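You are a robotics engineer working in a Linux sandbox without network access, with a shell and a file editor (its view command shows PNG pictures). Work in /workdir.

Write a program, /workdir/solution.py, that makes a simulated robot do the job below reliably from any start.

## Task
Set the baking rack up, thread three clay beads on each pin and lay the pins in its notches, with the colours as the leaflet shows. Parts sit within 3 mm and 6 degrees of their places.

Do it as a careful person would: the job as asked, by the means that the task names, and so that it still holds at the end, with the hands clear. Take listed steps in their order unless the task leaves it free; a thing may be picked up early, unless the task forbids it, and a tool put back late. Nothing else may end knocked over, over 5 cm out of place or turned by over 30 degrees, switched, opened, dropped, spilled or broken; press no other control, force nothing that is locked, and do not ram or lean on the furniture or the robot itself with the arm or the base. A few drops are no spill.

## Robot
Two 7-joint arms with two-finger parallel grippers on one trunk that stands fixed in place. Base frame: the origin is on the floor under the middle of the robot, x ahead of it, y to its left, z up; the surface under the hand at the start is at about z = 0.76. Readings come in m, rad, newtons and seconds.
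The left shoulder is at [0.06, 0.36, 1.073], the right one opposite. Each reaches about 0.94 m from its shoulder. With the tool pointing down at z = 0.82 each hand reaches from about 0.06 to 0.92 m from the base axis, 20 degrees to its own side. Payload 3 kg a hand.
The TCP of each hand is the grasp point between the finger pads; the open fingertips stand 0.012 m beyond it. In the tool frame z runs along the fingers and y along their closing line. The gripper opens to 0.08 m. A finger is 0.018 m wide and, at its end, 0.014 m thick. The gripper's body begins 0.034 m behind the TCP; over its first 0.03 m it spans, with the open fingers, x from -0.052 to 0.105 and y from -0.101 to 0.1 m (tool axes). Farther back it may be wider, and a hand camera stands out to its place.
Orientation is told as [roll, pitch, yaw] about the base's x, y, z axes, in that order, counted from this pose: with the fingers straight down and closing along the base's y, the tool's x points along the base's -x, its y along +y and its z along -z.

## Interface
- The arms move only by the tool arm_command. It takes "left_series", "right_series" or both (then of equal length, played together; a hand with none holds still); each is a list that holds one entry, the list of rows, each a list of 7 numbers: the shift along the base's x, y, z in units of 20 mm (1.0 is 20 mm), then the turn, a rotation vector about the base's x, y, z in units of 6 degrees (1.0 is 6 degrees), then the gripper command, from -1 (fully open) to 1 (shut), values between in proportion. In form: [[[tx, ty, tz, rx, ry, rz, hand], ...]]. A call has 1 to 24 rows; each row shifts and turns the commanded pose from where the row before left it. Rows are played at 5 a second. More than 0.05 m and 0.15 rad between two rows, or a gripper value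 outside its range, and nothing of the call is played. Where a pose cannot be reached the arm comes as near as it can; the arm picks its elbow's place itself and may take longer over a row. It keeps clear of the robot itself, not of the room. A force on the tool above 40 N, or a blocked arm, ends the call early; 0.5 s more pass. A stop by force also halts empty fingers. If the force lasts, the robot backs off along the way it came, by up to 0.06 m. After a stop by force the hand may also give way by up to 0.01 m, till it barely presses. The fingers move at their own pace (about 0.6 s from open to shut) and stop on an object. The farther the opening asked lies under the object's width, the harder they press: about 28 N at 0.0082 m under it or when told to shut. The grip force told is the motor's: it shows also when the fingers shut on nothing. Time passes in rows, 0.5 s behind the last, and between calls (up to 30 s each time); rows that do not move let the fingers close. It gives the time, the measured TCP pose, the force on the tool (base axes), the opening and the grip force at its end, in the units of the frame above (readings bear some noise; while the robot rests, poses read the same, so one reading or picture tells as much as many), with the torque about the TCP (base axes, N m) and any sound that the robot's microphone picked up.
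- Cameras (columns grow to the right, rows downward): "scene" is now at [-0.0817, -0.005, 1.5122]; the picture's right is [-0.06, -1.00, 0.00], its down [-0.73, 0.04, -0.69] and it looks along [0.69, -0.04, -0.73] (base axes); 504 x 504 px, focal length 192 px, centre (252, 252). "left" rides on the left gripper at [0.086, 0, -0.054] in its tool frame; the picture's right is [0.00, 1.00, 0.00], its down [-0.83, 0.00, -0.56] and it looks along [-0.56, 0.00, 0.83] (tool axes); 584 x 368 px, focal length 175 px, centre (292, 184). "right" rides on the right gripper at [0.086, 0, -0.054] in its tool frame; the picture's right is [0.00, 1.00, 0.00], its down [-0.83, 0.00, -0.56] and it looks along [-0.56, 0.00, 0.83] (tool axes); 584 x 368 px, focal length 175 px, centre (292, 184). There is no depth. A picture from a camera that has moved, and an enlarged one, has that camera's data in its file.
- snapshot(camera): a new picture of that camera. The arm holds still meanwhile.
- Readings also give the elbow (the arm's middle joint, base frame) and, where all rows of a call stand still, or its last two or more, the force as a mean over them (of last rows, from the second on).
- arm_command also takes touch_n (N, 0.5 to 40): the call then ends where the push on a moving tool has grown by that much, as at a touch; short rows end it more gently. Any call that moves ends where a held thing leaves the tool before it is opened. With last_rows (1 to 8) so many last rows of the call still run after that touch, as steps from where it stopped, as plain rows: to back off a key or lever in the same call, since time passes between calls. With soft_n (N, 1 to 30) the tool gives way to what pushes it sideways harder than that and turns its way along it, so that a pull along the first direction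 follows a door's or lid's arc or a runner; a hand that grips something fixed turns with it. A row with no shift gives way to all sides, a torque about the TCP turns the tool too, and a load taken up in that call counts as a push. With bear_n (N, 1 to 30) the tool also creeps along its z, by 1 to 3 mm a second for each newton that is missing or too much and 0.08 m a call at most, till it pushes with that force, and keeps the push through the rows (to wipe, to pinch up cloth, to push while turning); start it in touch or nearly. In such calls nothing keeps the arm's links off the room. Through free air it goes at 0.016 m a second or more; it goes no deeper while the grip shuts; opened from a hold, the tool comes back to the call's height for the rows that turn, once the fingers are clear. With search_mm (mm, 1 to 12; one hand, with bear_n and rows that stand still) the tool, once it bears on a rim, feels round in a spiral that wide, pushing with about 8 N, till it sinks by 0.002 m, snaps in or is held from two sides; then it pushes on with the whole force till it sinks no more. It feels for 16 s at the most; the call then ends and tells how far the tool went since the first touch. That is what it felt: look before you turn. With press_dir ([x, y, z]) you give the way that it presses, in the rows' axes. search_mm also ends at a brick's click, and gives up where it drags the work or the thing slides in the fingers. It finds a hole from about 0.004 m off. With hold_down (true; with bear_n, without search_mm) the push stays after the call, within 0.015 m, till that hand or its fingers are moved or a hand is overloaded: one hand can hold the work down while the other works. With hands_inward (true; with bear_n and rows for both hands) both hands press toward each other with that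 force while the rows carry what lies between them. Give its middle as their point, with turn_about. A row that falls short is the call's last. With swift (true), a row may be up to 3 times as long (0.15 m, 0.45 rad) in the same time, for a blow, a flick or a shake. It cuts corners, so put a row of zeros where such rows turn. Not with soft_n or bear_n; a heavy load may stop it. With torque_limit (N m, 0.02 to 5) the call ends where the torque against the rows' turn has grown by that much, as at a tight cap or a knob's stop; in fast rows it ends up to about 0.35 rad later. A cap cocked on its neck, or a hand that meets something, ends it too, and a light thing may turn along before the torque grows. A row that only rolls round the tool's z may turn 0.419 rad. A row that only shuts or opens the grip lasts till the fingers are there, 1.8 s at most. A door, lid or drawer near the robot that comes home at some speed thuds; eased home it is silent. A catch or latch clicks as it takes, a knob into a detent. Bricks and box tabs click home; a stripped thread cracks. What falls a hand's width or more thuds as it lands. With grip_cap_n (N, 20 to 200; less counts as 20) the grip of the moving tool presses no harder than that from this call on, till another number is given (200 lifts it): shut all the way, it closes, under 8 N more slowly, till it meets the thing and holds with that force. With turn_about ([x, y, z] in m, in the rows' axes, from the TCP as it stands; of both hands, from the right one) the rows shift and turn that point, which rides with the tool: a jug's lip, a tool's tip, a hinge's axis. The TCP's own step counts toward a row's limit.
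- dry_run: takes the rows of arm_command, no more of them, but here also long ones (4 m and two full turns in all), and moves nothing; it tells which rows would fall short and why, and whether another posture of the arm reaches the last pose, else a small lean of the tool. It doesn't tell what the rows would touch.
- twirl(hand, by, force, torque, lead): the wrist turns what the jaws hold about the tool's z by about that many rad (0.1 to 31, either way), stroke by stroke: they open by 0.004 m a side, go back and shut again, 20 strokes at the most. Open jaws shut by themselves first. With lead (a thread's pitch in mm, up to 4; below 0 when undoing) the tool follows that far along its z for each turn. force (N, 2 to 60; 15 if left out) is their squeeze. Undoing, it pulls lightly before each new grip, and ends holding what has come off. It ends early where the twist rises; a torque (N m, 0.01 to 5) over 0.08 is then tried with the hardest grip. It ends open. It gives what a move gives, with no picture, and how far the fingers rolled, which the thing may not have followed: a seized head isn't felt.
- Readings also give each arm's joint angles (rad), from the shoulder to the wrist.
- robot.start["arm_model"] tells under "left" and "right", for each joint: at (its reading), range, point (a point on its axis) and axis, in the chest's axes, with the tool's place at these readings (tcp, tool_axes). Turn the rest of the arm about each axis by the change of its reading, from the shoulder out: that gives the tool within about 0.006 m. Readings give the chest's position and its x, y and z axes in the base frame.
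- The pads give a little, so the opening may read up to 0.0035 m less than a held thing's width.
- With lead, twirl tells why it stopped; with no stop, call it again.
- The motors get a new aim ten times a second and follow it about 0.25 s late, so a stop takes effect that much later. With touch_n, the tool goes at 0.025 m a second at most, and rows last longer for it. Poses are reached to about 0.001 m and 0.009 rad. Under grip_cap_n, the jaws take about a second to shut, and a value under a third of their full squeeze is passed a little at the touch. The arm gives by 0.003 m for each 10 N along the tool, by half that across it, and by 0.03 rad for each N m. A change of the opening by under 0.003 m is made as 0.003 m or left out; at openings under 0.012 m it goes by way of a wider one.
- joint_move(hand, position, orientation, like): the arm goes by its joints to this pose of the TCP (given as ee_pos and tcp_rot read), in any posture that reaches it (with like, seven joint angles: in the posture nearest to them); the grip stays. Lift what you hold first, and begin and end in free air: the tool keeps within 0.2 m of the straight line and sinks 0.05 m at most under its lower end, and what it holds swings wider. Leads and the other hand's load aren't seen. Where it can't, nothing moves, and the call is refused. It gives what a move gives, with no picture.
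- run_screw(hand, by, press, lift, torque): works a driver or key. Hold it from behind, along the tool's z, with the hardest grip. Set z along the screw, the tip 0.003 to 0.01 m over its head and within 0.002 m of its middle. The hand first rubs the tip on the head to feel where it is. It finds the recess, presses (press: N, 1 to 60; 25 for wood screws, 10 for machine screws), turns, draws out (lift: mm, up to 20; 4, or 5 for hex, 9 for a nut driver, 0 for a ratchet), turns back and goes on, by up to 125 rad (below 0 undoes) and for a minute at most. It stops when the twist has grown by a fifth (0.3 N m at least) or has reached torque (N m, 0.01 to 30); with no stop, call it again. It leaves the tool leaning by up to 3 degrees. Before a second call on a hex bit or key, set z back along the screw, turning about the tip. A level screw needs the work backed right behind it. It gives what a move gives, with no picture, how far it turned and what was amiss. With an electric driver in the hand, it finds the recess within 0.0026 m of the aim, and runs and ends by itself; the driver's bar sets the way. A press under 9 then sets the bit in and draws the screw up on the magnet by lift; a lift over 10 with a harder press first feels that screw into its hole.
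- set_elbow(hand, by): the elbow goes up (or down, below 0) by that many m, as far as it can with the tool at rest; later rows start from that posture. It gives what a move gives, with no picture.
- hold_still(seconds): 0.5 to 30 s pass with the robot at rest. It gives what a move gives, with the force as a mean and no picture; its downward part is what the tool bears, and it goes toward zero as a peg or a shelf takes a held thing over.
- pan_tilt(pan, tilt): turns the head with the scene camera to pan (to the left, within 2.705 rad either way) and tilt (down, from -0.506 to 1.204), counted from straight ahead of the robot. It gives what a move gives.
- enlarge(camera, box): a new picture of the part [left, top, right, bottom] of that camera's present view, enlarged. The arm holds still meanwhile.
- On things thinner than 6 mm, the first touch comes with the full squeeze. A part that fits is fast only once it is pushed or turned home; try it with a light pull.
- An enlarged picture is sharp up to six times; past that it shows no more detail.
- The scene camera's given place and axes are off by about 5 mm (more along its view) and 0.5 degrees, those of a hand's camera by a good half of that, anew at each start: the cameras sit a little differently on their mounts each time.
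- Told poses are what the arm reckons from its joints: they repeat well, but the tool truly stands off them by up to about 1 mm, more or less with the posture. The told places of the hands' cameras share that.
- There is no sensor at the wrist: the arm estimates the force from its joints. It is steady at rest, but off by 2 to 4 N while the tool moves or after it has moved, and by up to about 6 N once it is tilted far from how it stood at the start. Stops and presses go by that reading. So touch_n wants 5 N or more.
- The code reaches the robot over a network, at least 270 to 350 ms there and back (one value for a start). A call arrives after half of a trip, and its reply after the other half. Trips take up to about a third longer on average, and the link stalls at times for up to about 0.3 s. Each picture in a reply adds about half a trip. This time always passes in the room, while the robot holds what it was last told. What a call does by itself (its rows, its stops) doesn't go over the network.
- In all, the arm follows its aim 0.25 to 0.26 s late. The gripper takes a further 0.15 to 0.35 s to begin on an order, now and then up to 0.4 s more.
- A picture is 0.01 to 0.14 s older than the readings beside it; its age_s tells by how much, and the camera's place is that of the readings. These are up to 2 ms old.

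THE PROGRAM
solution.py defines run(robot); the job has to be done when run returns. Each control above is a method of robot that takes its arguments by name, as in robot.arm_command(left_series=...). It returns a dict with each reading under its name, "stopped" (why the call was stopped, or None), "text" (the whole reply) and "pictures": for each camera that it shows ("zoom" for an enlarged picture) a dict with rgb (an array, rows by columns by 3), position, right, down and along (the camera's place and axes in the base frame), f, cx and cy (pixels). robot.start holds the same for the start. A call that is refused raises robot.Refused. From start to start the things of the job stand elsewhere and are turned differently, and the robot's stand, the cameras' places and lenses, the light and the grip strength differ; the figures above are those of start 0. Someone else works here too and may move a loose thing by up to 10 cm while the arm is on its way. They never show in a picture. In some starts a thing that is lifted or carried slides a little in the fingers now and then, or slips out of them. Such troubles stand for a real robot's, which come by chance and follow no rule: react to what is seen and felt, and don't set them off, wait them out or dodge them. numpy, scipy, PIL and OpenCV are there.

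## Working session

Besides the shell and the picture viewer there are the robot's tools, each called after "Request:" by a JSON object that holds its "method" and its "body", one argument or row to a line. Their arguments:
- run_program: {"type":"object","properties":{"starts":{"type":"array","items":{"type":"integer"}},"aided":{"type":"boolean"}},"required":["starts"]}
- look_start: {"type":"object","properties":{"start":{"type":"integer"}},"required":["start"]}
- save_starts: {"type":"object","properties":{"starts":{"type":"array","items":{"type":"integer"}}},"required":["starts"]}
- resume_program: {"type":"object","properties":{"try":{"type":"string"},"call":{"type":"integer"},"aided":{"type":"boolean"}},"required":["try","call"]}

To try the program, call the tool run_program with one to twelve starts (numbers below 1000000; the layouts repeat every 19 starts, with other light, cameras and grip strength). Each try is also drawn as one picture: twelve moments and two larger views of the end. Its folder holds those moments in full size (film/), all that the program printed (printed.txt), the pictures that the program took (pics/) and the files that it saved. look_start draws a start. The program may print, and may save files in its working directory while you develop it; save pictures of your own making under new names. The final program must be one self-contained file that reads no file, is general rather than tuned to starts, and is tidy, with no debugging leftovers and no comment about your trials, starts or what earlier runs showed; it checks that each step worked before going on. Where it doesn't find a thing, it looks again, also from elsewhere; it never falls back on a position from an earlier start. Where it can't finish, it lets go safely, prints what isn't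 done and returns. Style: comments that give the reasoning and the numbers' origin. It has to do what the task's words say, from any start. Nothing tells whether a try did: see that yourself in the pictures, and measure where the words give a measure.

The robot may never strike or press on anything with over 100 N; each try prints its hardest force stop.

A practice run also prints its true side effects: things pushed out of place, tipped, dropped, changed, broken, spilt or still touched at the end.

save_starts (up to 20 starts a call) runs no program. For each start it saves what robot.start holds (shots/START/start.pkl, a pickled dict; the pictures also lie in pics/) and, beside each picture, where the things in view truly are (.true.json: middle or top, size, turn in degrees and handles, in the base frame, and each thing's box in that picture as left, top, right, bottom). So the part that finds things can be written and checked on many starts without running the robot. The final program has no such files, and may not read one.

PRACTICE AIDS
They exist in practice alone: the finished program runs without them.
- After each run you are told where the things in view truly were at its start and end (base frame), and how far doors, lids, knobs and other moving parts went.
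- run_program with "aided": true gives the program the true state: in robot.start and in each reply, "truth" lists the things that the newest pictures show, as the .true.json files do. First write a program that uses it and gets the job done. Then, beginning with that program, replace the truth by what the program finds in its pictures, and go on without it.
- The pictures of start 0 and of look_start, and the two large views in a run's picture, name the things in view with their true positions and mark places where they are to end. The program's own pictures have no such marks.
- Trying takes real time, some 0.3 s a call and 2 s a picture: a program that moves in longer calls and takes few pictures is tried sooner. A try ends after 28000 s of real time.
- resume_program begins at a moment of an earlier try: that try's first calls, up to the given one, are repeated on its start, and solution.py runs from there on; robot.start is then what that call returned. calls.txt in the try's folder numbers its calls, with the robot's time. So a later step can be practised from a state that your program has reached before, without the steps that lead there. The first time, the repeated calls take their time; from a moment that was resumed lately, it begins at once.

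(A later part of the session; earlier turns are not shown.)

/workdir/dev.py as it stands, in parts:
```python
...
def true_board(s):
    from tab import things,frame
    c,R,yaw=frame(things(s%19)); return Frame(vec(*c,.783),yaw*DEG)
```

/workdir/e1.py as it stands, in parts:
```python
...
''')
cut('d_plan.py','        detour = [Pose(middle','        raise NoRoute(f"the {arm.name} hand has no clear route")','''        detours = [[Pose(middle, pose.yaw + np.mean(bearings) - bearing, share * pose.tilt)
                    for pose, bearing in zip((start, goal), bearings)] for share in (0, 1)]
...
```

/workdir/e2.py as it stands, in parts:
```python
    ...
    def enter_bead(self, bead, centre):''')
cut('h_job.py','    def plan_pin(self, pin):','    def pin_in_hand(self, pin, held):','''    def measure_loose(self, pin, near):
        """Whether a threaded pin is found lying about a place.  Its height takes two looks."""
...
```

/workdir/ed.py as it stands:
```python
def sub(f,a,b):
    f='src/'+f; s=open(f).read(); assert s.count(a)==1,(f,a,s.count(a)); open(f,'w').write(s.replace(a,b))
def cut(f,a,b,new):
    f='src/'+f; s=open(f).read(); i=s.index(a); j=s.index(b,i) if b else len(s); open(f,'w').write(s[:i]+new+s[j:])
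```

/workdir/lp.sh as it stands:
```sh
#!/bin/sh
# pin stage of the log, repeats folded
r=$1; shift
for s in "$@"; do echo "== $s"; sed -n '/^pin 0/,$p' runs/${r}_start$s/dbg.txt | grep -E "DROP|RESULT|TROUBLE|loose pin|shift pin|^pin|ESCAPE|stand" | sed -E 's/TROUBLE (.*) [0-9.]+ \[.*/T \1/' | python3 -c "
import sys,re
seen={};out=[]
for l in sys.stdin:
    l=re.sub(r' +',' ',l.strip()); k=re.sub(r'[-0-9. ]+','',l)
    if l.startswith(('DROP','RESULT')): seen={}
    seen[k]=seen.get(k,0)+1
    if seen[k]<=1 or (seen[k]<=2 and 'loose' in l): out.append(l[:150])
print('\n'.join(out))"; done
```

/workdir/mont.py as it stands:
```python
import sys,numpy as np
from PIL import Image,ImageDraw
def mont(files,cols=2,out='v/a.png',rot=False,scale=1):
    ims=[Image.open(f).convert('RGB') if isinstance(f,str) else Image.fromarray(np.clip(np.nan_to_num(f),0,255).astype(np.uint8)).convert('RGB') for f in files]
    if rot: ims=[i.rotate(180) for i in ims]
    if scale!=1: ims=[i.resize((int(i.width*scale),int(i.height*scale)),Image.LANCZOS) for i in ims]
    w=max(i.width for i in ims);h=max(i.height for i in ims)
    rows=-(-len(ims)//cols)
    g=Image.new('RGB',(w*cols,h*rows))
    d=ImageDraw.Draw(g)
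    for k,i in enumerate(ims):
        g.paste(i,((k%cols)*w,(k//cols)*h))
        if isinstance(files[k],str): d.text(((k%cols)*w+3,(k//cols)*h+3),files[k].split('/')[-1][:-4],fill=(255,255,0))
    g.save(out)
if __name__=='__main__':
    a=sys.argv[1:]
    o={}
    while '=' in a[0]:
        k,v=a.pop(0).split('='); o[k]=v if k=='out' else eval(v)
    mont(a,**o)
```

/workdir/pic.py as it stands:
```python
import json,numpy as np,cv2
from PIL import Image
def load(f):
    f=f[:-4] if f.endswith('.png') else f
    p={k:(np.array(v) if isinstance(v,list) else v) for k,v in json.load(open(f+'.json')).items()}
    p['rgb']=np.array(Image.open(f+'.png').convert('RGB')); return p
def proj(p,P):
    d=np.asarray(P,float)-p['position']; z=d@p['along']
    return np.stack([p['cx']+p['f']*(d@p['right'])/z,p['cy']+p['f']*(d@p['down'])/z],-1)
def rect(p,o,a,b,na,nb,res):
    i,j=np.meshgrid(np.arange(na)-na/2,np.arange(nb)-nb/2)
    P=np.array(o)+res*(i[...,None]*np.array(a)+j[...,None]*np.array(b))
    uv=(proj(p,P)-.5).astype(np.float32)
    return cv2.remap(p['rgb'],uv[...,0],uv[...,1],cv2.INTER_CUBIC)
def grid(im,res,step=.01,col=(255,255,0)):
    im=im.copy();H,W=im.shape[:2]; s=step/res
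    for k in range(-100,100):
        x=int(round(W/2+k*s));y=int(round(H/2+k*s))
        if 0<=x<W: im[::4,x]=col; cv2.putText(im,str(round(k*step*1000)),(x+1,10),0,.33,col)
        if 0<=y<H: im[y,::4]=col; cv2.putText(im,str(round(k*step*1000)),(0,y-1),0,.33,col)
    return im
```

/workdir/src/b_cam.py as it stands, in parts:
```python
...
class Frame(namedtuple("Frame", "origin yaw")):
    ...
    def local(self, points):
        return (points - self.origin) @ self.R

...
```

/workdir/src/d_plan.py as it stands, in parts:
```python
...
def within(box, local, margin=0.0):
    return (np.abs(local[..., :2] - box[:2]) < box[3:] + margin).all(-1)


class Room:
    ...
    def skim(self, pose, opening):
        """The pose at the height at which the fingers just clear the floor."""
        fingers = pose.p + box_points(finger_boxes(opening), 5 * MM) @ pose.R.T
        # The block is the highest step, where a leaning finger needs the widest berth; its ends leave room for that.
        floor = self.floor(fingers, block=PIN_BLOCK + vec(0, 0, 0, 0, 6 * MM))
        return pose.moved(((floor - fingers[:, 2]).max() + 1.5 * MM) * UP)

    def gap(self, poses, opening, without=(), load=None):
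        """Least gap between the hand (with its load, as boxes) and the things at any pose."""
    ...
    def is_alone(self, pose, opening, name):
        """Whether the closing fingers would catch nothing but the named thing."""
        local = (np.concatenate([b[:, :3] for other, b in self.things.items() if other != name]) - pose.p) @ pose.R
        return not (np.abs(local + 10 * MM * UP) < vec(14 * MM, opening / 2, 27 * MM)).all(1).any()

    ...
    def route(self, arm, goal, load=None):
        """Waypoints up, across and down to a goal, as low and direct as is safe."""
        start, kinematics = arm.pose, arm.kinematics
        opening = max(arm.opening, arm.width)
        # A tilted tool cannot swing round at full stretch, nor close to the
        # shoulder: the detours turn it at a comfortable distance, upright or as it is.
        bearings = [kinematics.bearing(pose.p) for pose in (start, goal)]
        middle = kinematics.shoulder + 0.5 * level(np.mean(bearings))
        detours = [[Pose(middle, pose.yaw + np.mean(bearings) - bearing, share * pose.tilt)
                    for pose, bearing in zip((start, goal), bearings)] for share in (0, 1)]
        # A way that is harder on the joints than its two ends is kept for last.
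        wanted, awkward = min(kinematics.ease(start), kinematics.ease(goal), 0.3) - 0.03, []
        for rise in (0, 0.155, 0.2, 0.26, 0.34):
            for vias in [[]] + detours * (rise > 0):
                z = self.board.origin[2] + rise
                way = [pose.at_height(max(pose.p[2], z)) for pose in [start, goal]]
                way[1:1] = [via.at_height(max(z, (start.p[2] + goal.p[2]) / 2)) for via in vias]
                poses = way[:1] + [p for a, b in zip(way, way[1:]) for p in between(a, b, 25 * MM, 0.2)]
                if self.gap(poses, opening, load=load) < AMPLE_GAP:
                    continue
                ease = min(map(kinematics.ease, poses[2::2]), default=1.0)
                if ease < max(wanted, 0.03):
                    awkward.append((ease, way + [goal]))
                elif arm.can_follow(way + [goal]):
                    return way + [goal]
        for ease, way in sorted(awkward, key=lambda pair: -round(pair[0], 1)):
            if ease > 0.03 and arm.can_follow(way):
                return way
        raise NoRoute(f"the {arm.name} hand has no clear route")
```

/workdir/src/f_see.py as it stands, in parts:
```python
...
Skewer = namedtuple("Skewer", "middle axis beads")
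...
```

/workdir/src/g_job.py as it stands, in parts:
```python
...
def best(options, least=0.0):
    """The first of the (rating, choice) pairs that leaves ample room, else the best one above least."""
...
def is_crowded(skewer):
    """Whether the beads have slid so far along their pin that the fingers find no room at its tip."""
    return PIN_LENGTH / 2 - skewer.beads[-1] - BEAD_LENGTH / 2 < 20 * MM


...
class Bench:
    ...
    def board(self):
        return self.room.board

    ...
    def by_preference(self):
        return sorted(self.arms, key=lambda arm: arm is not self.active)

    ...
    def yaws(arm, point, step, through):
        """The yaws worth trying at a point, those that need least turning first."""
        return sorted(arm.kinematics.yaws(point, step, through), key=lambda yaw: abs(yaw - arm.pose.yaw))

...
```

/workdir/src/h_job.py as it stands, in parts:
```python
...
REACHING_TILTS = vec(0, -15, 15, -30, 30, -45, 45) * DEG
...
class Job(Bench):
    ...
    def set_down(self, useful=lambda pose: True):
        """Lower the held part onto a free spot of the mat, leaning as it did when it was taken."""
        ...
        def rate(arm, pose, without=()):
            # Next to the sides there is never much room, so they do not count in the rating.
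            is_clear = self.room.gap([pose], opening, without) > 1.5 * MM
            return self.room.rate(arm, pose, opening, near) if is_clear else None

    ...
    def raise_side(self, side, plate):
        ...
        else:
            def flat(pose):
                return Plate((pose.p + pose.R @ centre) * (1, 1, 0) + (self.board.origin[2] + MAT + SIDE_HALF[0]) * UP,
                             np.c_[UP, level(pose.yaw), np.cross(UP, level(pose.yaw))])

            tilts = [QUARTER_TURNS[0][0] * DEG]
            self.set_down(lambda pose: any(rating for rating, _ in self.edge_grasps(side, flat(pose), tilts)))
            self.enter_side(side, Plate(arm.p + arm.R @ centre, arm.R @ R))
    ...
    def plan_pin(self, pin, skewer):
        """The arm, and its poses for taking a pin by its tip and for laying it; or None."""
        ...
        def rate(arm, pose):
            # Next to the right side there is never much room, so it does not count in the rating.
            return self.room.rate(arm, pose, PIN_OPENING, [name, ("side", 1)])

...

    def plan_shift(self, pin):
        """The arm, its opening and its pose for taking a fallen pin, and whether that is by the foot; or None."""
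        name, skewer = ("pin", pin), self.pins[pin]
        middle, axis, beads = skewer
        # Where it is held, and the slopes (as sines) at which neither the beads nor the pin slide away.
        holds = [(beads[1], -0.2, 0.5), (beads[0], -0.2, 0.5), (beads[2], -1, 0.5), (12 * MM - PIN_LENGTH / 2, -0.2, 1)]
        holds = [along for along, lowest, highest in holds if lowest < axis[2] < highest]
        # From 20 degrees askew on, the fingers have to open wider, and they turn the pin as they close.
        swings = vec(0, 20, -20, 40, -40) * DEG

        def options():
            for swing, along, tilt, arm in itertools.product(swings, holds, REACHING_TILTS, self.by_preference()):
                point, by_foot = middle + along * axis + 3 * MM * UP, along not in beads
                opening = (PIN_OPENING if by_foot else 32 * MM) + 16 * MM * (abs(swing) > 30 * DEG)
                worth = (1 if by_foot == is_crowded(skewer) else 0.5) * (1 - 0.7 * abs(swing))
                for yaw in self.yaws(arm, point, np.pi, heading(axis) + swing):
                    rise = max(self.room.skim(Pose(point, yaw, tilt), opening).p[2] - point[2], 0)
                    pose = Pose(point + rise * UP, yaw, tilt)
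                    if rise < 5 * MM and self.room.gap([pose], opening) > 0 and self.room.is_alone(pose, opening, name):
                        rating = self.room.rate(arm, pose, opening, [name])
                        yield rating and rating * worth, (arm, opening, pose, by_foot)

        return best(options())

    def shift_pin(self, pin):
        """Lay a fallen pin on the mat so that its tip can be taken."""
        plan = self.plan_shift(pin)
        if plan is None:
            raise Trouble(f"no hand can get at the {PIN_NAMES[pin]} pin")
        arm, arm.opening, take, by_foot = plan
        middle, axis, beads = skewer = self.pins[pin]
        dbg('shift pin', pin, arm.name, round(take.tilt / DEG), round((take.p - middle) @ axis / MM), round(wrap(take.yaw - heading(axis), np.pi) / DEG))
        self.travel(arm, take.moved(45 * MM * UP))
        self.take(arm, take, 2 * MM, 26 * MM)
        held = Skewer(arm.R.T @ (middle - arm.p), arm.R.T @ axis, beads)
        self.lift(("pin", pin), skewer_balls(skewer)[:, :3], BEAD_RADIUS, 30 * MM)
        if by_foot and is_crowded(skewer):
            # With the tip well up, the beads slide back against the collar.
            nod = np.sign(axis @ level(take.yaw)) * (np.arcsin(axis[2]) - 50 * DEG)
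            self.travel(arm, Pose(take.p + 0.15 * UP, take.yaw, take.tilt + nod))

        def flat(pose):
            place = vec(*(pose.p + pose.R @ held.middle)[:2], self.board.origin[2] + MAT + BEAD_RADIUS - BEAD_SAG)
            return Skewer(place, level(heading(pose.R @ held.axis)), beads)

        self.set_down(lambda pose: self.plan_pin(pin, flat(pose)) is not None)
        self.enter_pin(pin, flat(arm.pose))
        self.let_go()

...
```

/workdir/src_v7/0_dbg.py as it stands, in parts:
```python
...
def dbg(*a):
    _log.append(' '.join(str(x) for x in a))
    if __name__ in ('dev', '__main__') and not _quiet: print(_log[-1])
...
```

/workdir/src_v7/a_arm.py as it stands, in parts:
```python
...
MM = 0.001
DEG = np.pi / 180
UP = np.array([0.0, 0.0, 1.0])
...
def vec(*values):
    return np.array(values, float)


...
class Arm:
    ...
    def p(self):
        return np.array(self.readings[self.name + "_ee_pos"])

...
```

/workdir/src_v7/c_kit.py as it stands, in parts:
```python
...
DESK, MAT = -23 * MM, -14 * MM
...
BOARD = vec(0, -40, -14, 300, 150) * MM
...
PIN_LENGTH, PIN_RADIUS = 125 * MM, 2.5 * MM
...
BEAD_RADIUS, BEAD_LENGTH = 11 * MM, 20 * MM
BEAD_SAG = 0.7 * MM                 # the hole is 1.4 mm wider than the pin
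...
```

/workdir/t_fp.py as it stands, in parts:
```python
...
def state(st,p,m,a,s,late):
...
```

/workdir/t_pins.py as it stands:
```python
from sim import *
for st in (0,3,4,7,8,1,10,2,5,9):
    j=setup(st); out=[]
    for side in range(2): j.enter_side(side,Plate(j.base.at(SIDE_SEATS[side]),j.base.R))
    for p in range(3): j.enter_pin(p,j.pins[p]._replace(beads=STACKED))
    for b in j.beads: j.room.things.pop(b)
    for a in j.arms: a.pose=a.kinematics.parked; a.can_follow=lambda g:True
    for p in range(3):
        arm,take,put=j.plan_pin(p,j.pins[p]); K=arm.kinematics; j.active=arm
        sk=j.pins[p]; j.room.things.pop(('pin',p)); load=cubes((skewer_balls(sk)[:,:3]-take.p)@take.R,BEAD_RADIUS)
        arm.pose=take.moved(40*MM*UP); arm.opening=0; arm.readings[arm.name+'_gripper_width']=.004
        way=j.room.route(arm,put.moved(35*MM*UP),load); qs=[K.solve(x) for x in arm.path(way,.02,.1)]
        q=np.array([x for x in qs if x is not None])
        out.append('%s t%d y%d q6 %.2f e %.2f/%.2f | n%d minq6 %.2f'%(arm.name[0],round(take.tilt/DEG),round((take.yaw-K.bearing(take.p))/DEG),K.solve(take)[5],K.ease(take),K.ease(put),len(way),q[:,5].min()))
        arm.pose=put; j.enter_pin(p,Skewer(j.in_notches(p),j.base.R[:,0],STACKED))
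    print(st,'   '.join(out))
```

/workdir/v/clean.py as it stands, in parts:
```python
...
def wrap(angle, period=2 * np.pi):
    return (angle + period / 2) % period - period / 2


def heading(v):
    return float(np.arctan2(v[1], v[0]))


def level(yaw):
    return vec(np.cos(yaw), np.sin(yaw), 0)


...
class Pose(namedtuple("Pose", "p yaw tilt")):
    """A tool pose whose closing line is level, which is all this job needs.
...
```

```bash
cd /workdir; ./lp.sh 048 142 143 144 145 146 147 148 149 | cut -c1-130; python3 t_pins.py
```

```text
== 142
pin 0 left -45
DROP 1 23 call 430 [-101. 40. 194.] -27
T the left hand's fingers are empty
loose pin [-76.2 15.6 22. ] [ 0.91 -0.37 0.19] [0.3 0.3 0.2] [[-77.0, 17.0, 23.0]]
shift pin 0 left 0 -2 0
loose pin [129.5 21.5 -4.2] [ 0.71 -0.7 0.01] [0.5 0.7 0.8] [[129.0, 22.0, -5.0]]
pin 0 left 44
RESULT 0 ok
pin 1 left -45
DROP 10 24 call 555 [ 8. -8. 195.] 23
T the left hand's fingers are empty
loose pin [-85.2 -9.8 -3.8] [ 0.48 -0.87 0.05] [0.2 0.9 1.1] [[-87.0, -9.0, -2.0]]
T no hand can get at the middle pin
loose pin [-85.7 -9.4 -3.4] [ 0.48 -0.88 0.06] [0.7 1.4 1.5] [[-87.0, -9.0, -2.0]]
RESULT 1 FAIL
pin 2 left -46
DROP 3 24 call 643 [-79. -74. 195.] -17
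T the left hand's fingers are empty
loose pin [ -70.9 -122.7 -4.2] [ 0.24 -0.97 -0. ] [0.9 1.6 2.9] [[-71.0, -122.0, -5.0]]
pin 2 left 15
RESULT 2 ok
pin 0 left 45
RESULT 0 ok
loose pin [-85.7 -9.4 -3.2] [ 0.47 -0.88 0.07] [0.5 1.2 1.2] [[-87.0, -8.0, -2.0]]
T no hand can get at the middle pin
loose pin [-85.8 -9.6 -3.3] [ 0.48 -0.88 0.05] [0.2 1. 0.9] [[-87.0, -8.0, -2.0]]
RESULT 1 FAIL
RESULT 2 ok
== 143
pin 0 right -45
DROP 9 36 call 435 [-64. 41. 240.] -10
T the right hand's fingers are empty
loose pin [-87.9 68.2 -3.9] [-0.31 0.95 -0.02] [0.7 1. 1.2] [[-87.0, 69.0, -5.0]]
shift pin 0 left 0 18 0
loose pin [ 89.4 -86.4 -4.3] [ 0.04 -1. -0.01] [0.3 0.7 1.1] [[89.0, -86.0, -5.0]]
pin 0 left 46
RESULT 0 ok
pin 1 left -45
DROP 14 27 call 596 [ 25. -3. 195.] 31
T the left hand's fingers are empty
loose pin [-64.8 14.1 19.2] [ 0.8 -0.3 0.52] [ 1.2 1.3 30. ] [[-64.0, 15.0, 19.0]]
shift pin 1 right 0 -47 20
T the right hand has no clear route
loose pin [ 25.7 -112.6 -4.2] [0.88 0.47 0.04] [3. 4.1 5. ] [[27.0, -112.0, -4.0]]
pin 1 left 35
RESULT 1 ok
pin 2 left -45
DROP 2 27 call 809 [-99. -79. 195.] -26
T the left hand's fingers are empty
loose pin [ -99.3 -138.4 -3.2] [-0.07 -1. 0.01] [-2.4 -2.3 -2.3] [[-99.0, -132.0, -4.0]]
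pin 2 right 35
loose pin [ -5.1 -39.9 33.6] [ 0.99 -0.01 -0.16] [3.4 3.7 4.3] [[-6.0, -40.0, 34.0]]
shift pin 2 right -15 -51 0
RESULT 2 ok
pin 0 right 45
RESULT 0 ok
RESULT 1 ok
RESULT 2 ok
== 144
pin 0 left -45
DROP 5 25 call 395 [-63. 39. 240.] -9
T the left hand's fingers are empty
loose pin [-80.3 74.8 -4.9] [ 0.31 0.94 -0.15] [ 0.1 0.5 32. ] [[-81.0, 74.0, -5.0]]
shift pin 0 right -15 48 20
loose pin [ -27.9 -125.7 -3.7] [ 0.95 -0.3 0. ] [ 0.9 1.6 31.6] [[-29.0, -126.0, -5.0]]
T the right hand has no clear route
shift pin 0 left 0 -50 0
pin 0 left 43
RESULT 0 ok
pin 1 left -45
DROP 5 24 call 656 [-55. -15. 195.] -6
T the left hand's fingers are empty
loose pin [-89.3 -2.3 -3. ] [ 0.29 0.96 -0.02] [2.4 2.7 7.4] [[-89.0, -2.0, -4.0]]
T no hand can get at the middle pin
loose pin [-89.1 -1.6 -3.7] [ 0.29 0.96 -0.02] [1.9 2.2 6.7] [[-89.0, -2.0, -4.0]]
RESULT 1 FAIL
pin 2 left -45
DROP 10 24 call 765 [ 7. -53. 195.] 22
T the left hand's fingers are empty
loose pin [ -37.6 -122.1 -2.2] [ 1. 0.04 -0.01] [-0.1 -0.3 -0.4] [[-38.0, -123.0, -4.0]]
shift pin 2 left -15 -23 0
loose pin [ 31. -122.7 -4.6] [ 1. -0. -0.04] [0.2 1.1 2.3] [[31.0, -123.0, -4.0]]
pin 2 left 36
RESULT 2 ok
RESULT 0 ok
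loose pin [-89.6 -2.3 -3.1] [ 0.29 0.96 -0.01] [2.7 3.1 7.5] [[-89.0, -2.0, -5.0]]
T no hand can get at the middle pin
loose pin [-89.4 -2.4 -3.2] [ 0.29 0.96 -0.01] [3.1 3.3 7.7] [[-89.0, -2.0, -5.0]]
RESULT 1 FAIL
RESULT 2 ok
== 145
pin 0 left -45
DROP 13 25 call 415 [ 43. 40. 240.] 39
T the left hand's fingers are empty
loose pin [-20.4 24.1 28.6] [ 0.91 0.08 -0.41] [-4.3 24.4 24.1] [[-28.0, 26.0, 36.0]]
shift pin 0 right 0 40 0
loose pin [ 89.6 -36.3 -2. ] [-0.09 -1. -0.03] [21.5 22.7 23.6] [[89.0, -32.0, -5.0]]
T the right hand's fingers are empty
T no hand can get at the far pin
pin 0 right 44
RESULT 0 FAIL
pin 1 left -45
DROP 12 21 call 678 [ 57. -0. 164.] 45
T the left hand's fingers are empty
loose pin [-3.3 0.3 33.7] [ 0.99 -0.01 -0.16] [13.2 13. 13.1] [[-4.0, 0.0, 34.0]]
shift pin 1 left 0 10 0
loose pin [ -8.5 -124.1 -3.4] [ 1. 0.06 -0.01] [12. 12.7 12.9] [[-10.0, -124.0, -4.0]]
pin 1 left 36
RESULT 1 ok
pin 2 left -45
DROP 10 21 call 808 [ 41. -44. 195.] 38
T the left hand's fingers are empty
loose pin [-59. -56.5 26.5] [0.79 0.03 0.62] [ 0.7 0.7 19.4] [[-60.0, -57.0, 26.0]]
shift pin 2 left -15 -47 0
loose pin [ 6.9 -129.7 -2.8] [ 0.97 -0.23 -0.01] [0.8 1. 1.9] [[7.0, -130.0, -4.0]]
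pin 2 left 45
RESULT 2 ok
loose pin [ 76.8 -50.3 -3.9] [-0.06 -1. 0.01] [-2.4 -0.6 0.2] [[79.0, -26.0, -5.0]]
pin 0 right 45
T the right hand's fingers are empty
loose pin [ 78.4 -25.3 -3.5] [-0.05 -1. 0.03] [23.6 25. 25.7] [[79.0, -26.0, -5.0]]
shift pin 0 left 0 43 40
shift pin 0 right 30 -51 -20
T the fingers met something on their way down
T the left hand has no clear route
pin 0 left 45
T the left hand's fingers are empty
RESULT 0 ok
RESULT 1 ok
RESULT 2 ok
== 146
pin 0 left -45
DROP 20 40 call 427 [ 58. -247. 239.] 39
T the left hand's fingers are empty
T no hand can look there
T the far pin is not to be found
RESULT 0 FAIL
pin 1 left -45
DROP 3 24 call 761 [-77. -17. 194.] -17
T the left hand's fingers are empty
loose pin [-85.6 10.9 -4.8] [ 0.15 0.99 -0.01] [0.3 1.6 3.7] [[-86.0, 11.0, -4.0]]
T no hand can get at the middle pin
loose pin [-85.9 10.3 -3.7] [ 0.14 0.99 -0.02] [0. 1.2 2.9] [[-86.0, 11.0, -4.0]]
RESULT 1 FAIL
pin 2 left -45
DROP 8 24 call 888 [-15. -59. 195.] 11
T the left hand's fingers are empty
loose pin [ -34.9 -110.2 -4. ] [ 1. 0.08 -0.01] [1.4 2.1 9.3] [[-34.0, -110.0, -4.0]]
shift pin 2 left -15 -22 0
loose pin [ -26.3 -124. -3.5] [-1. -0. 0.] [1.3 1.2 8.2] [[-27.0, -123.0, -5.0]]
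pin 2 left 25
RESULT 2 ok
T no hand can look there
T the far pin is not to be found
RESULT 0 FAIL
loose pin [-86.3 10.6 -5.8] [ 0.16 0.99 -0.01] [0.5 1.8 4.1] [[-86.0, 11.0, -5.0]]
T no hand can get at the middle pin
loose pin [-86.3 10. -5.3] [ 0.16 0.99 -0. ] [1. 2.3 4.4] [[-86.0, 11.0, -5.0]]
RESULT 1 FAIL
RESULT 2 ok
== 147
pin 0 left -45
DROP 19 46 call 415 [ 56. -247. 240.] 0
T the left hand's fingers are empty
T no hand can look there
T the far pin is not to be found
RESULT 0 FAIL
pin 1 left -44
DROP 2 44 call 701 [ -47. -135. 195.] -22
T the left hand's fingers are empty
loose pin [ -94.3 -109. -3.3] [-0.8 -0.61 -0. ] [28.6 30. 35.5] [[-116.0, -126.0, -5.0]]
shift pin 1 left 15 52 20
loose pin [ 36.2 -133. -4.3] [ 0.95 -0.32 0.01] [1.1 1.9 7.2] [[35.0, -133.0, -5.0]]
pin 1 left 35
RESULT 1 ok
pin 2 left -45
DROP 13 22 call 858 [ 57. -40. 163.] 45
T the left hand's fingers are empty
loose pin [ 1. -39.8 32. ] [ 0.99 -0. -0.17] [6.3 6.5 6.7] [[-5.0, -40.0, 34.0]]
pin 2 left 55
RESULT 2 ok
T no hand can look there
T the far pin is not to be found
RESULT 0 FAIL
RESULT 1 ok
RESULT 2 ok
== 148
pin 0 right -45
DROP 18 36 call 446 [ 5. 41. 240.] 21
T the right hand's fingers are empty
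loose pin [-28.2 -0.4 23.9] [ 0.95 -0.03 -0.3 ] [ 0.3 29.3 29.3] [[-28.0, -0.0, 25.0]]
shift pin 0 left 0 45 0
loose pin [ 82.9 -42. -4. ] [ 0.03 -1. -0.01] [ 2.6 27.2 28. ] [[84.0, -41.0, -4.0]]
RESULT 0 FAIL
pin 1 right -45
DROP 2 36 call 1123 [-117. -21. 240.] -35
T the right hand's fingers are empty
loose pin [-184.9 14.7 9.5] [-0.6 0.8 0.02] [5.8 6.1 8. ] [[-185.0, 15.0, 10.0]]
pin 1 left 24
RESULT 1 ok
pin 2 left -55
DROP 11 22 call 1233 [ 44. -45. 195.] 29
T the left hand's fingers are empty
loose pin [-31.3 -43.2 24.3] [ 0.93 -0.09 -0.35] [ 0.8 22.2 22.4] [[-31.0, -43.0, 25.0]]
T no hand can get at the near pin
loose pin [-30.8 -43.1 24.4] [ 0.93 -0.08 -0.35] [ 0.8 22. 22.1] [[-31.0, -43.0, 25.0]]
RESULT 2 FAIL
loose pin [ 88.1 -46.2 -3.3] [ 0.01 -1. 0. ] [12.2 27.9 33.4] [[88.0, -44.0, -5.0]]
shift pin 0 right 0 50 0
loose pin [ 46.1 -105.2 -4.3] [1. 0.02 0. ] [13.9 29.1 35.3] [[46.0, -105.0, -5.0]]
shift pin 0 left 0 52 0
T the far pin is not to be found
RESULT 0 FAIL
RESULT 1 ok
loose pin [-31. -43.1 24.4] [ 0.94 -0.07 -0.34] [ 0.3 21.5 21.5] [[-31.0, -43.0, 25.0]]
T no hand can get at the near pin
loose pin [-31.4 -43.4 24.6] [ 0.93 -0.08 -0.35] [ 0.4 21.6 21.7] [[-31.0, -43.0, 25.0]]
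RESULT 2 FAIL
== 149
pin 0 left -45
DROP 19 42 call 426 [ 57. -247. 239.] 21
T the left hand's fingers are empty
T no hand can look there
T the far pin is not to be found
RESULT 0 FAIL
pin 1 left -45
DROP 14 24 call 761 [ 57. 1. 194.] 45
T the left hand's fingers are empty
loose pin [-18.2 -9.1 42.8] [ 0.96 0.15 -0.25] [ 0.7 33.9 27.9] [[-20.0, -10.0, 42.0]]
T no hand can get at the middle pin
loose pin [-18.7 -9.1 41.9] [ 0.95 0.16 -0.28] [-0.5 28.6 28.8] [[-20.0, -10.0, 42.0]]
RESULT 1 FAIL
pin 2 left -45
T the left hand's fingers are empty
DROP 3 22 call 975 [-70. -72. 195.] -13
T the left hand's fingers are empty
loose pin [-74.8 -68.6 27.7] [0.82 0.49 0.29] [0.9 1.5 1.3] [[-74.0, -68.0, 28.0]]
shift pin 2 left -15 -1 0
loose pin [ 73.3 -100.2 -3. ] [ 1. -0. -0.] [2.4 2.4 2.4] [[74.0, -100.0, -4.0]]
pin 2 left 35
RESULT 2 ok
T no hand can look there
T the far pin is not to be found
RESULT 0 FAIL
loose pin [-31.4 -0.2 25.4] [ 0.97 -0.04 -0.25] [ 0.8 39.7 39.6] [[-32.0, -0.0, 25.0]]
T no hand can get at the middle pin
loose pin [-32.4 -0.3 23.8] [ 0.97 -0.03 -0.25] [ 1.1 40.5 40.6] [[-32.0, -0.0, 25.0]]
RESULT 1 FAIL
RESULT 2 ok
0 l t-45 y-38 q6 0.49 e 0.40/0.74 | n3 minq6 0.52   l t-45 y-115 q6 1.71 e 0.33/0.71 | n3 minq6 0.90   l t-45 y-118 q6 1.56 e 0.81/0.68 | n3 minq6 0.82
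3 l t-45 y65 q6 1.07 e 0.35/0.58 | n5 minq6 0.80   l t-45 y-87 q6 1.35 e 0.42/0.72 | n3 minq6 1.06   l t-45 y-104 q6 1.52 e 0.54/0.69 | n3 minq6 0.93
4 l t-45 y-48 q6 0.68 e 0.51/0.55 | n3 minq6 0.72   l t-45 y-95 q6 1.40 e 0.61/0.75 | n3 minq6 1.04   l t-45 y-112 q6 1.53 e 0.74/0.75 | n3 minq6 0.90
7 r t-35 y-53 q6 0.81 e 0.58/0.44 | n3 minq6 0.45   l t-45 y71 q6 1.06 e 0.20/0.44 | n5 minq6 0.70   l t-45 y-110 q6 1.67 e 0.31/0.72 | n3 minq6 1.01
8 l t-45 y53 q6 0.79 e 0.39/0.58 | n5 minq6 0.72   l t-45 y-98 q6 1.54 e 0.29/0.75 | n3 minq6 1.04   l t-45 y-116 q6 1.66 e 0.48/0.72 | n3 minq6 0.90
1 r t-45 y-54 q6 0.79 e 0.38/0.59 | n3 minq6 0.83   r t-45 y-57 q6 0.79 e 0.22/0.56 | n3 minq6 0.78   r t-45 y-30 q6 0.35 e 0.20/0.54 | n3 minq6 0.36
10 l t-45 y-60 q6 0.75 e 0.55/0.41 | n3 minq6 0.66   l t-45 y-73 q6 0.89 e 0.64/0.69 | n3 minq6 0.69   l t-45 y-71 q6 0.85 e 0.61/0.80 | n3 minq6 0.63
2 l t-45 y-46 q6 0.58 e 0.45/0.71 | n5 minq6 0.44   l t-45 y-108 q6 1.20 e 0.75/0.70 | n3 minq6 0.67   l t-45 y-111 q6 1.18 e 0.58/0.62 | n3 minq6 0.65
5 l t-45 y-38 q6 0.50 e 0.40/0.65 | n5 minq6 0.34   l t-45 y-117 q6 1.24 e 0.72/0.54 | n3 minq6 0.64   l t-45 y-121 q6 1.23 e 0.57/0.42 | n5 minq6 0.70
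9 l t-45 y-48 q6 0.59 e 0.46/0.73 | n3 minq6 0.61   l t-45 y-110 q6 1.31 e 0.89/0.70 | n3 minq6 0.74   l t-45 y-112 q6 1.27 e 0.86/0.69 | n3 minq6 0.69
```

```bash
cd /workdir && cat > t_off.py <<'E'
"""share of the carrying rows that are off the board, by width of the held part; and the slips"""
from dev import *
import dev
dev._quiet=True
tot={}
for run in sorted(sum((glob.glob('runs/%s_start*'%r) for r in sys.argv[1:]),[])):
    s=int(run.split('start')[1]); log=pickle.load(open(run+'/log.pkl','rb')); B=true_board(s); rd={}; out={}
    for n,k,r in log:
        if n=='arm_command':
            for h in 'left','right':
                if h+'_series' in k and rd[h+'_gripper_width']<.025 and rd[h+'_gripper_width']>.002 and np.array(k[h+'_series'][0])[:,6].min()>.99:
                    P=B.local(np.array(rd[h+'_ee_pos'])+np.cumsum(np.array(k[h+'_series'][0])[:,:3]*.02,0))
                    kind='bead' if rd[h+'_gripper_width']>.015 else 'thin'
                    off=~within(BOARD,P,-0.02)
                    for d in tot,out: d[kind]=d.get(kind,0)+np.array([off.sum(),len(P),(P[:,1]<-.19).sum()])
        rd.update(r)
    print(s,s%19,out)
print(tot)
E
python3 t_off.py 047; grep -h -A1 "held thing left" runs/03[2457]_start*/dbg.txt runs/047_start*/dbg.txt | grep -v '^--' | cut -c1-110 | paste - - | sed -E 's/the held thing.*TROUBLE//' | head -30
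```

```text
130 16 {'bead': array([ 67, 579,  30]), 'thin': array([ 40, 348,  37])}
131 17 {'bead': array([ 37, 524,  17]), 'thin': array([ 40, 378,  37])}
132 18 {'bead': array([ 26, 529,   9]), 'thin': array([  0, 276,   0])}
133 0 {'bead': array([ 61, 627,  35]), 'thin': array([  0, 264,   0])}
134 1 {'bead': array([ 70, 606,  30]), 'thin': array([  0, 424,   0])}
135 2 {'bead': array([ 25, 581,   8]), 'thin': array([  0, 274,   0])}
136 3 {'bead': array([108, 620,  85]), 'thin': array([ 14, 253,  12])}
137 4 {'bead': array([ 42, 530,  22]), 'thin': array([  0, 277,   0])}
138 5 {'bead': array([ 78, 645,   0]), 'thin': array([  0, 279,   0])}
139 6 {'bead': array([ 63, 559,  25]), 'thin': array([  0, 317,   0])}
140 7 {'bead': array([ 38, 503,   0]), 'thin': array([ 28, 297,  26])}
141 8 {'bead': array([ 49, 525,  12]), 'thin': array([ 13, 288,  12])}
{'bead': array([ 664, 6828,  273]), 'thin': array([ 135, 3675,  124])}
STOP call 450 stopped in row 7 (right hand):  the right hand's fingers are empty 832.3 [-0.141  0.04   0.135]
STOP call 447 stopped in row 5 (left hand):  the left hand's fingers are empty 882.9 [-0.11  -0.002  0.26 ]
```

```bash
cd /workdir && for f in runs/03[2457]_start*/dbg.txt runs/047_start*/dbg.txt; do grep -H -B2 "fingers are empty" $f | grep -v '^--' | cut -c6-175 | sed 's#/dbg.txt##' ; done | head -60
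```

```text
034_start96-pin 0 right -45
034_start96-STOP call 450 stopped in row 7 (right hand): the held thing left the tool; the commanded pose is now the
034_start96:TROUBLE the right hand's fingers are empty 832.3 [-0.141  0.04   0.135]
047_start130-bead 2 of the far pin left tilt -16 open 0.04
047_start130-   bead fit [1.8 0.9 1.  0.5 0.4 0.5 0.5] [0.92 0.93]
047_start130:TROUBLE the left hand's fingers are empty 243.5 [ 0.102 -0.087  0.003]
047_start136-pin 0 left -45
047_start136-STOP call 447 stopped in row 5 (left hand): the held thing left the tool; the commanded pose is now the 
047_start136:TROUBLE the left hand's fingers are empty 882.9 [-0.11  -0.002  0.26 ]
```

```bash
cd /workdir && cat > t_sl.py <<'E'
import glob,re,numpy as np
for kind in ('pin in hand','  in hand'):
    rows=[]
    for f in sorted(glob.glob('runs/03[2457]_start*/dbg.txt')+glob.glob('runs/04[7]_start*/dbg.txt')):
        k=0
        for l in open(f):
            if l.startswith(kind) or l.startswith('  '+kind):
                v=np.array(re.findall(r'-?\d+\.?\d*',l),float); rows.append((f.split('/')[1],k,v)); k+=1
    d=np.array([np.linalg.norm(v[:3]) for _,_,v in rows])
    print(kind,len(d),np.histogram(d,[0,1,2,3,4,6,8,10,14,30])[0])
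    for (r,k,v),x in zip(rows,d):
        if x>4: print('  ',r,k,v)
E
python3 t_sl.py
```

```text
pin in hand 145 [36 75 27  1  3  1  0  2  0]
   032_start67 0 [ 7.9  0.4  8.2 -0.5 -0.8  0.5]
   032_start68 0 [-4.   0.5  4.5  1.3 -0.7 -1.3]
   034_start96 2 [-3.3  0.   3.5  0.9  0.2 -0.9]
   034_start99 0 [-2.8  0.5  4.4  2.2 -0.1 -2.1]
   047_start130 3 [-3.5  0.5  3.8  1.8 -0.3 -1.7]
   047_start135 1 [ 6.9  0.4  9.6  1.  -0.8 -1.4]
  in hand 429 [360  56   9   3   0   0   1   0   0]
   047_start141 7 [ 1.6 -0.   8.2 -0.9  0.5  0.1]
```

```bash
cd /workdir && python3 - <<'E'
from ed import *
sub('d_plan.py','''        bearings = [kinematics.bearing(pose.p) for pose in (start, goal)]
        middle = kinematics.shoulder + 0.5 * level(np.mean(bearings))
        detours = [[Pose(middle, pose.yaw + np.mean(bearings) - bearing, share * pose.tilt)
                    for pose, bearing in zip((start, goal), bearings)] for share in (0, 1)]
''','''        bearings = [kinematics.bearing(pose.p) for pose in (start, goal)]
        middles = [kinematics.shoulder + distance * level(np.mean(bearings)) for distance in (0.5, 0.59, 0.68)]
        # A part is carried over the board if it can be, so that it does not fall to the floor should it slip.
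        middles = [middle for middle in middles[::-1] if load is not None
                   and within(BOARD, self.board.local(middle), -30 * MM)] + middles[:1]
        detours = [[Pose(middle, pose.yaw + np.mean(bearings) - bearing, share * pose.tilt)
                    for pose, bearing in zip((start, goal), bearings)] for middle in middles for share in (0, 1)]
''')
cut('h_job.py','    def plan_shift(self, pin):','    def shift_pin(self, pin):','''    def plan_shift(self, pin):
        """The arm, its opening and its pose for taking a fallen pin, and whether that is by the foot; or None."""
        name, skewer = ("pin", pin), self.pins[pin]
        middle, axis, beads = skewer
        # Where it is held, and the slopes (as sines) at which neither the beads nor the pin slide away.
        holds = [(beads[1], -0.2, 0.5), (beads[0], -0.2, 0.5), (beads[2], -1, 0.5), (12 * MM - PIN_LENGTH / 2, -0.2, 1)]
        holds = [along for along, lowest, highest in holds if lowest < axis[2] < highest]
        # How far askew the fingers stand, their play round the part, and how high they hold it (mm).  From
        # 20 degrees on they turn the pin as they close; a high hold keeps the hand's body over the rack.
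        stances = [(0, 10, 3), (0, 4, 3), (20, 10, 3), (-20, 10, 3), (0, 10, 10), (20, 10, 10), (-20, 10, 10),
                   (40, 26, 3), (-40, 26, 3)]

        def options():
            for (rank, (swing, play, height)), along in itertools.product(enumerate(stances), holds):
                point, by_foot = middle + along * axis, along not in beads
                opening = play * MM + (8 * MM if by_foot else 2 * BEAD_RADIUS)
                worth = (1 if by_foot == is_crowded(skewer) else 0.5) * 0.93 ** rank
                for tilt, arm in itertools.product(REACHING_TILTS, self.by_preference()):
                    for yaw in self.yaws(arm, point, np.pi, heading(axis) + swing * DEG):
                        rise = max(self.room.skim(Pose(point, yaw, tilt), opening).p[2] - point[2], height * MM)
                        pose = Pose(point + rise * UP, yaw, tilt)
                        if (rise < max(height + 0.1, 8) * MM and self.room.gap([pose], opening) > 0
                                and self.room.is_alone(pose, opening, name)):
                            rating = self.room.rate(arm, pose, opening, [name])
                            yield rating and rating * worth, (arm, opening, pose, by_foot)

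        return best(options())

''')
sub('h_job.py','''        def flat(pose):
            place = vec(*(pose.p + pose.R @ held.middle)[:2], self.board.origin[2] + MAT + BEAD_RADIUS - BEAD_SAG)
            return Skewer(place, level(heading(pose.R @ held.axis)), beads)

        self.set_down(lambda pose: self.plan_pin(pin, flat(pose)) is not None)
''','''        def flat(pose, way=1):
            place = vec(*(pose.p + pose.R @ held.middle)[:2], self.board.origin[2] + MAT + BEAD_RADIUS - BEAD_SAG)
            return Skewer(place, way * level(heading(pose.R @ held.axis)), beads)

        # The end by which it is to be taken next has to lie in the open.
        way = -1 if is_crowded(skewer) and not by_foot else 1
        self.set_down(lambda pose: self.plan_pin(pin, flat(pose, way)) is not None)
''')
E
cat > t_fp3.py <<'E'
from t_fp import *
for c in [(142,1,(-87,-9,-2),(.48,-.87,.05),(0,1,1)),(144,1,(-89,-2,-4),(.29,.96,-.02),(2,2,7)),(146,1,(-86,11,-4),(.15,.99,-.01),(0,1,3)),(148,2,(-31,-43,25),(.93,-.08,-.35),(1,22,22)),(149,1,(-32,0,25),(.97,-.04,-.25),(1,40,40))]+C+[(121,0,(-58,21,23),(.62,.53,.59),(1,0,26)),(122,1,(-27,-15,36),(.82,.19,-.55),(0,28,28))]:
    o=[]
    for late in (0,1):
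        j=state(*c,late); p=c[1]; t=time.time(); r=j.plan_shift(p); m,a,b=j.pins[p]
        o+=[r and (r[0].name,round(r[1]/MM),round(r[2].tilt/DEG),round((r[2].p-m)@a/MM),round(wrap(r[2].yaw-heading(a),np.pi)/DEG),round((r[2].p-m-((r[2].p-m)@a)*a)[2]/MM),r[3]),round(time.time()-t,1)]
    print(c[:2],*o)
E
python3 t_fp3.py; sed -i "s/'%s t%d y%d q6 %.2f e %.2f\/%.2f | n%d minq6 %.2f'%(/'%s t%d y%d q6 %.2f e %.2f\/%.2f | n%d minq6 %.2f v%d z%d'%(/; s/q\[:,5\].min()))/q[:,5].min(),min(j.board.local(w.p)[1] for w in way)\/MM,max(j.board.local(w.p)[2] for w in way)\/MM))/" t_pins.py; python3 t_pins.py
```

```text
(142, 1) None 0.4 None 0.4
(144, 1) None 0.4 None 0.4
(146, 1) ('left', 18, 0, -51, 0, 10, True) 0.5 ('left', 18, 0, -51, -20, 10, True) 0.5
(148, 2) None 0.4 None 0.5
(149, 1) None 0.4 None 0.4
(120, 0) ('right', 26, 0, -17, 0, 5, False) 1.8 ('left', 48, -15, -19, -40, 2, False) 1.7
(120, 1) ('left', 18, 45, -50, 20, 6, True) 0.8 ('left', 18, 0, -50, 0, 5, True) 0.0
(121, 1) ('left', 48, -15, 1, -40, 5, False) 1.3 ('right', 18, 0, -47, -20, 9, True) 1.3
(124, 0) ('left', 32, 0, 3, -20, 6, False) 1.0 ('left', 32, 30, 24, -20, 7, False) 1.0
(126, 0) ('left', 32, -15, -18, -20, 10, False) 0.9 ('left', 32, 30, -18, -20, 10, False) 0.9
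(127, 2) ('left', 18, 0, -50, 0, 3, True) 1.6 ('left', 18, 0, -50, 0, 3, True) 1.6
(128, 0) ('left', 18, 0, -48, -20, 10, True) 1.8 ('left', 18, 0, -48, 0, 10, True) 1.5
(128, 2) ('left', 48, 0, 0, -40, 3, False) 0.6 ('left', 48, 0, 0, -40, 3, False) 0.6
(136, 0) None 1.3 ('left', 48, -30, -22, -40, 8, False) 1.7
(129, 1) ('left', 18, -15, -50, 0, 3, True) 2.6 ('left', 18, -15, -50, 0, 3, True) 2.8
(121, 0) None 0.2 ('right', 18, 0, -47, -20, 4, True) 0.4
(122, 1) None 0.4 None 0.4
0 l t-45 y-38 q6 0.49 e 0.40/0.74 | n3 minq6 0.52 v39 z200   l t-45 y-115 q6 1.71 e 0.33/0.71 | n3 minq6 0.90 v-24 z155   l t-45 y-118 q6 1.56 e 0.81/0.68 | n3 minq6 0.82 v-89 z155
3 l t-45 y65 q6 1.07 e 0.35/0.58 | n5 minq6 0.99 v-76 z200   l t-45 y-87 q6 1.35 e 0.42/0.72 | n3 minq6 1.06 v-24 z155   l t-45 y-104 q6 1.52 e 0.54/0.69 | n3 minq6 0.93 v-89 z155
4 l t-45 y-48 q6 0.68 e 0.51/0.55 | n3 minq6 0.72 v39 z200   l t-45 y-95 q6 1.40 e 0.61/0.75 | n3 minq6 1.04 v-24 z155   l t-45 y-112 q6 1.53 e 0.74/0.75 | n3 minq6 0.90 v-89 z155
7 r t-35 y-53 q6 0.81 e 0.58/0.44 | n3 minq6 0.45 v39 z155   l t-45 y71 q6 1.06 e 0.20/0.44 | n5 minq6 0.70 v-281 z155   l t-45 y-110 q6 1.67 e 0.31/0.72 | n3 minq6 1.01 v-89 z155
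8 l t-45 y53 q6 0.79 e 0.39/0.58 | n5 minq6 0.84 v-64 z200   l t-45 y-98 q6 1.54 e 0.29/0.75 | n3 minq6 1.04 v-24 z155   l t-45 y-116 q6 1.66 e 0.48/0.72 | n3 minq6 0.90 v-89 z155
1 r t-45 y-54 q6 0.79 e 0.38/0.59 | n3 minq6 0.83 v40 z200   r t-45 y-57 q6 0.79 e 0.22/0.56 | n3 minq6 0.78 v-25 z155   r t-45 y-30 q6 0.35 e 0.20/0.54 | n3 minq6 0.36 v-89 z155
10 l t-45 y-60 q6 0.75 e 0.55/0.41 | n3 minq6 0.66 v40 z155   l t-45 y-73 q6 0.89 e 0.64/0.69 | n3 minq6 0.69 v-25 z155   l t-45 y-71 q6 0.85 e 0.61/0.80 | n3 minq6 0.63 v-89 z155
2 l t-45 y-46 q6 0.58 e 0.45/0.71 | n5 minq6 0.44 v40 z155   l t-45 y-108 q6 1.20 e 0.75/0.70 | n3 minq6 0.67 v-25 z155   l t-45 y-111 q6 1.18 e 0.58/0.62 | n3 minq6 0.65 v-90 z155
5 l t-45 y-38 q6 0.50 e 0.40/0.65 | n5 minq6 0.34 v39 z155   l t-45 y-117 q6 1.24 e 0.72/0.54 | n3 minq6 0.64 v-25 z155   l t-45 y-121 q6 1.23 e 0.57/0.42 | n5 minq6 0.70 v-90 z155
9 l t-45 y-48 q6 0.59 e 0.46/0.73 | n3 minq6 0.61 v40 z200   l t-45 y-110 q6 1.31 e 0.89/0.70 | n3 minq6 0.74 v-25 z155   l t-45 y-112 q6 1.27 e 0.86/0.69 | n3 minq6 0.69 v-89 z155
```

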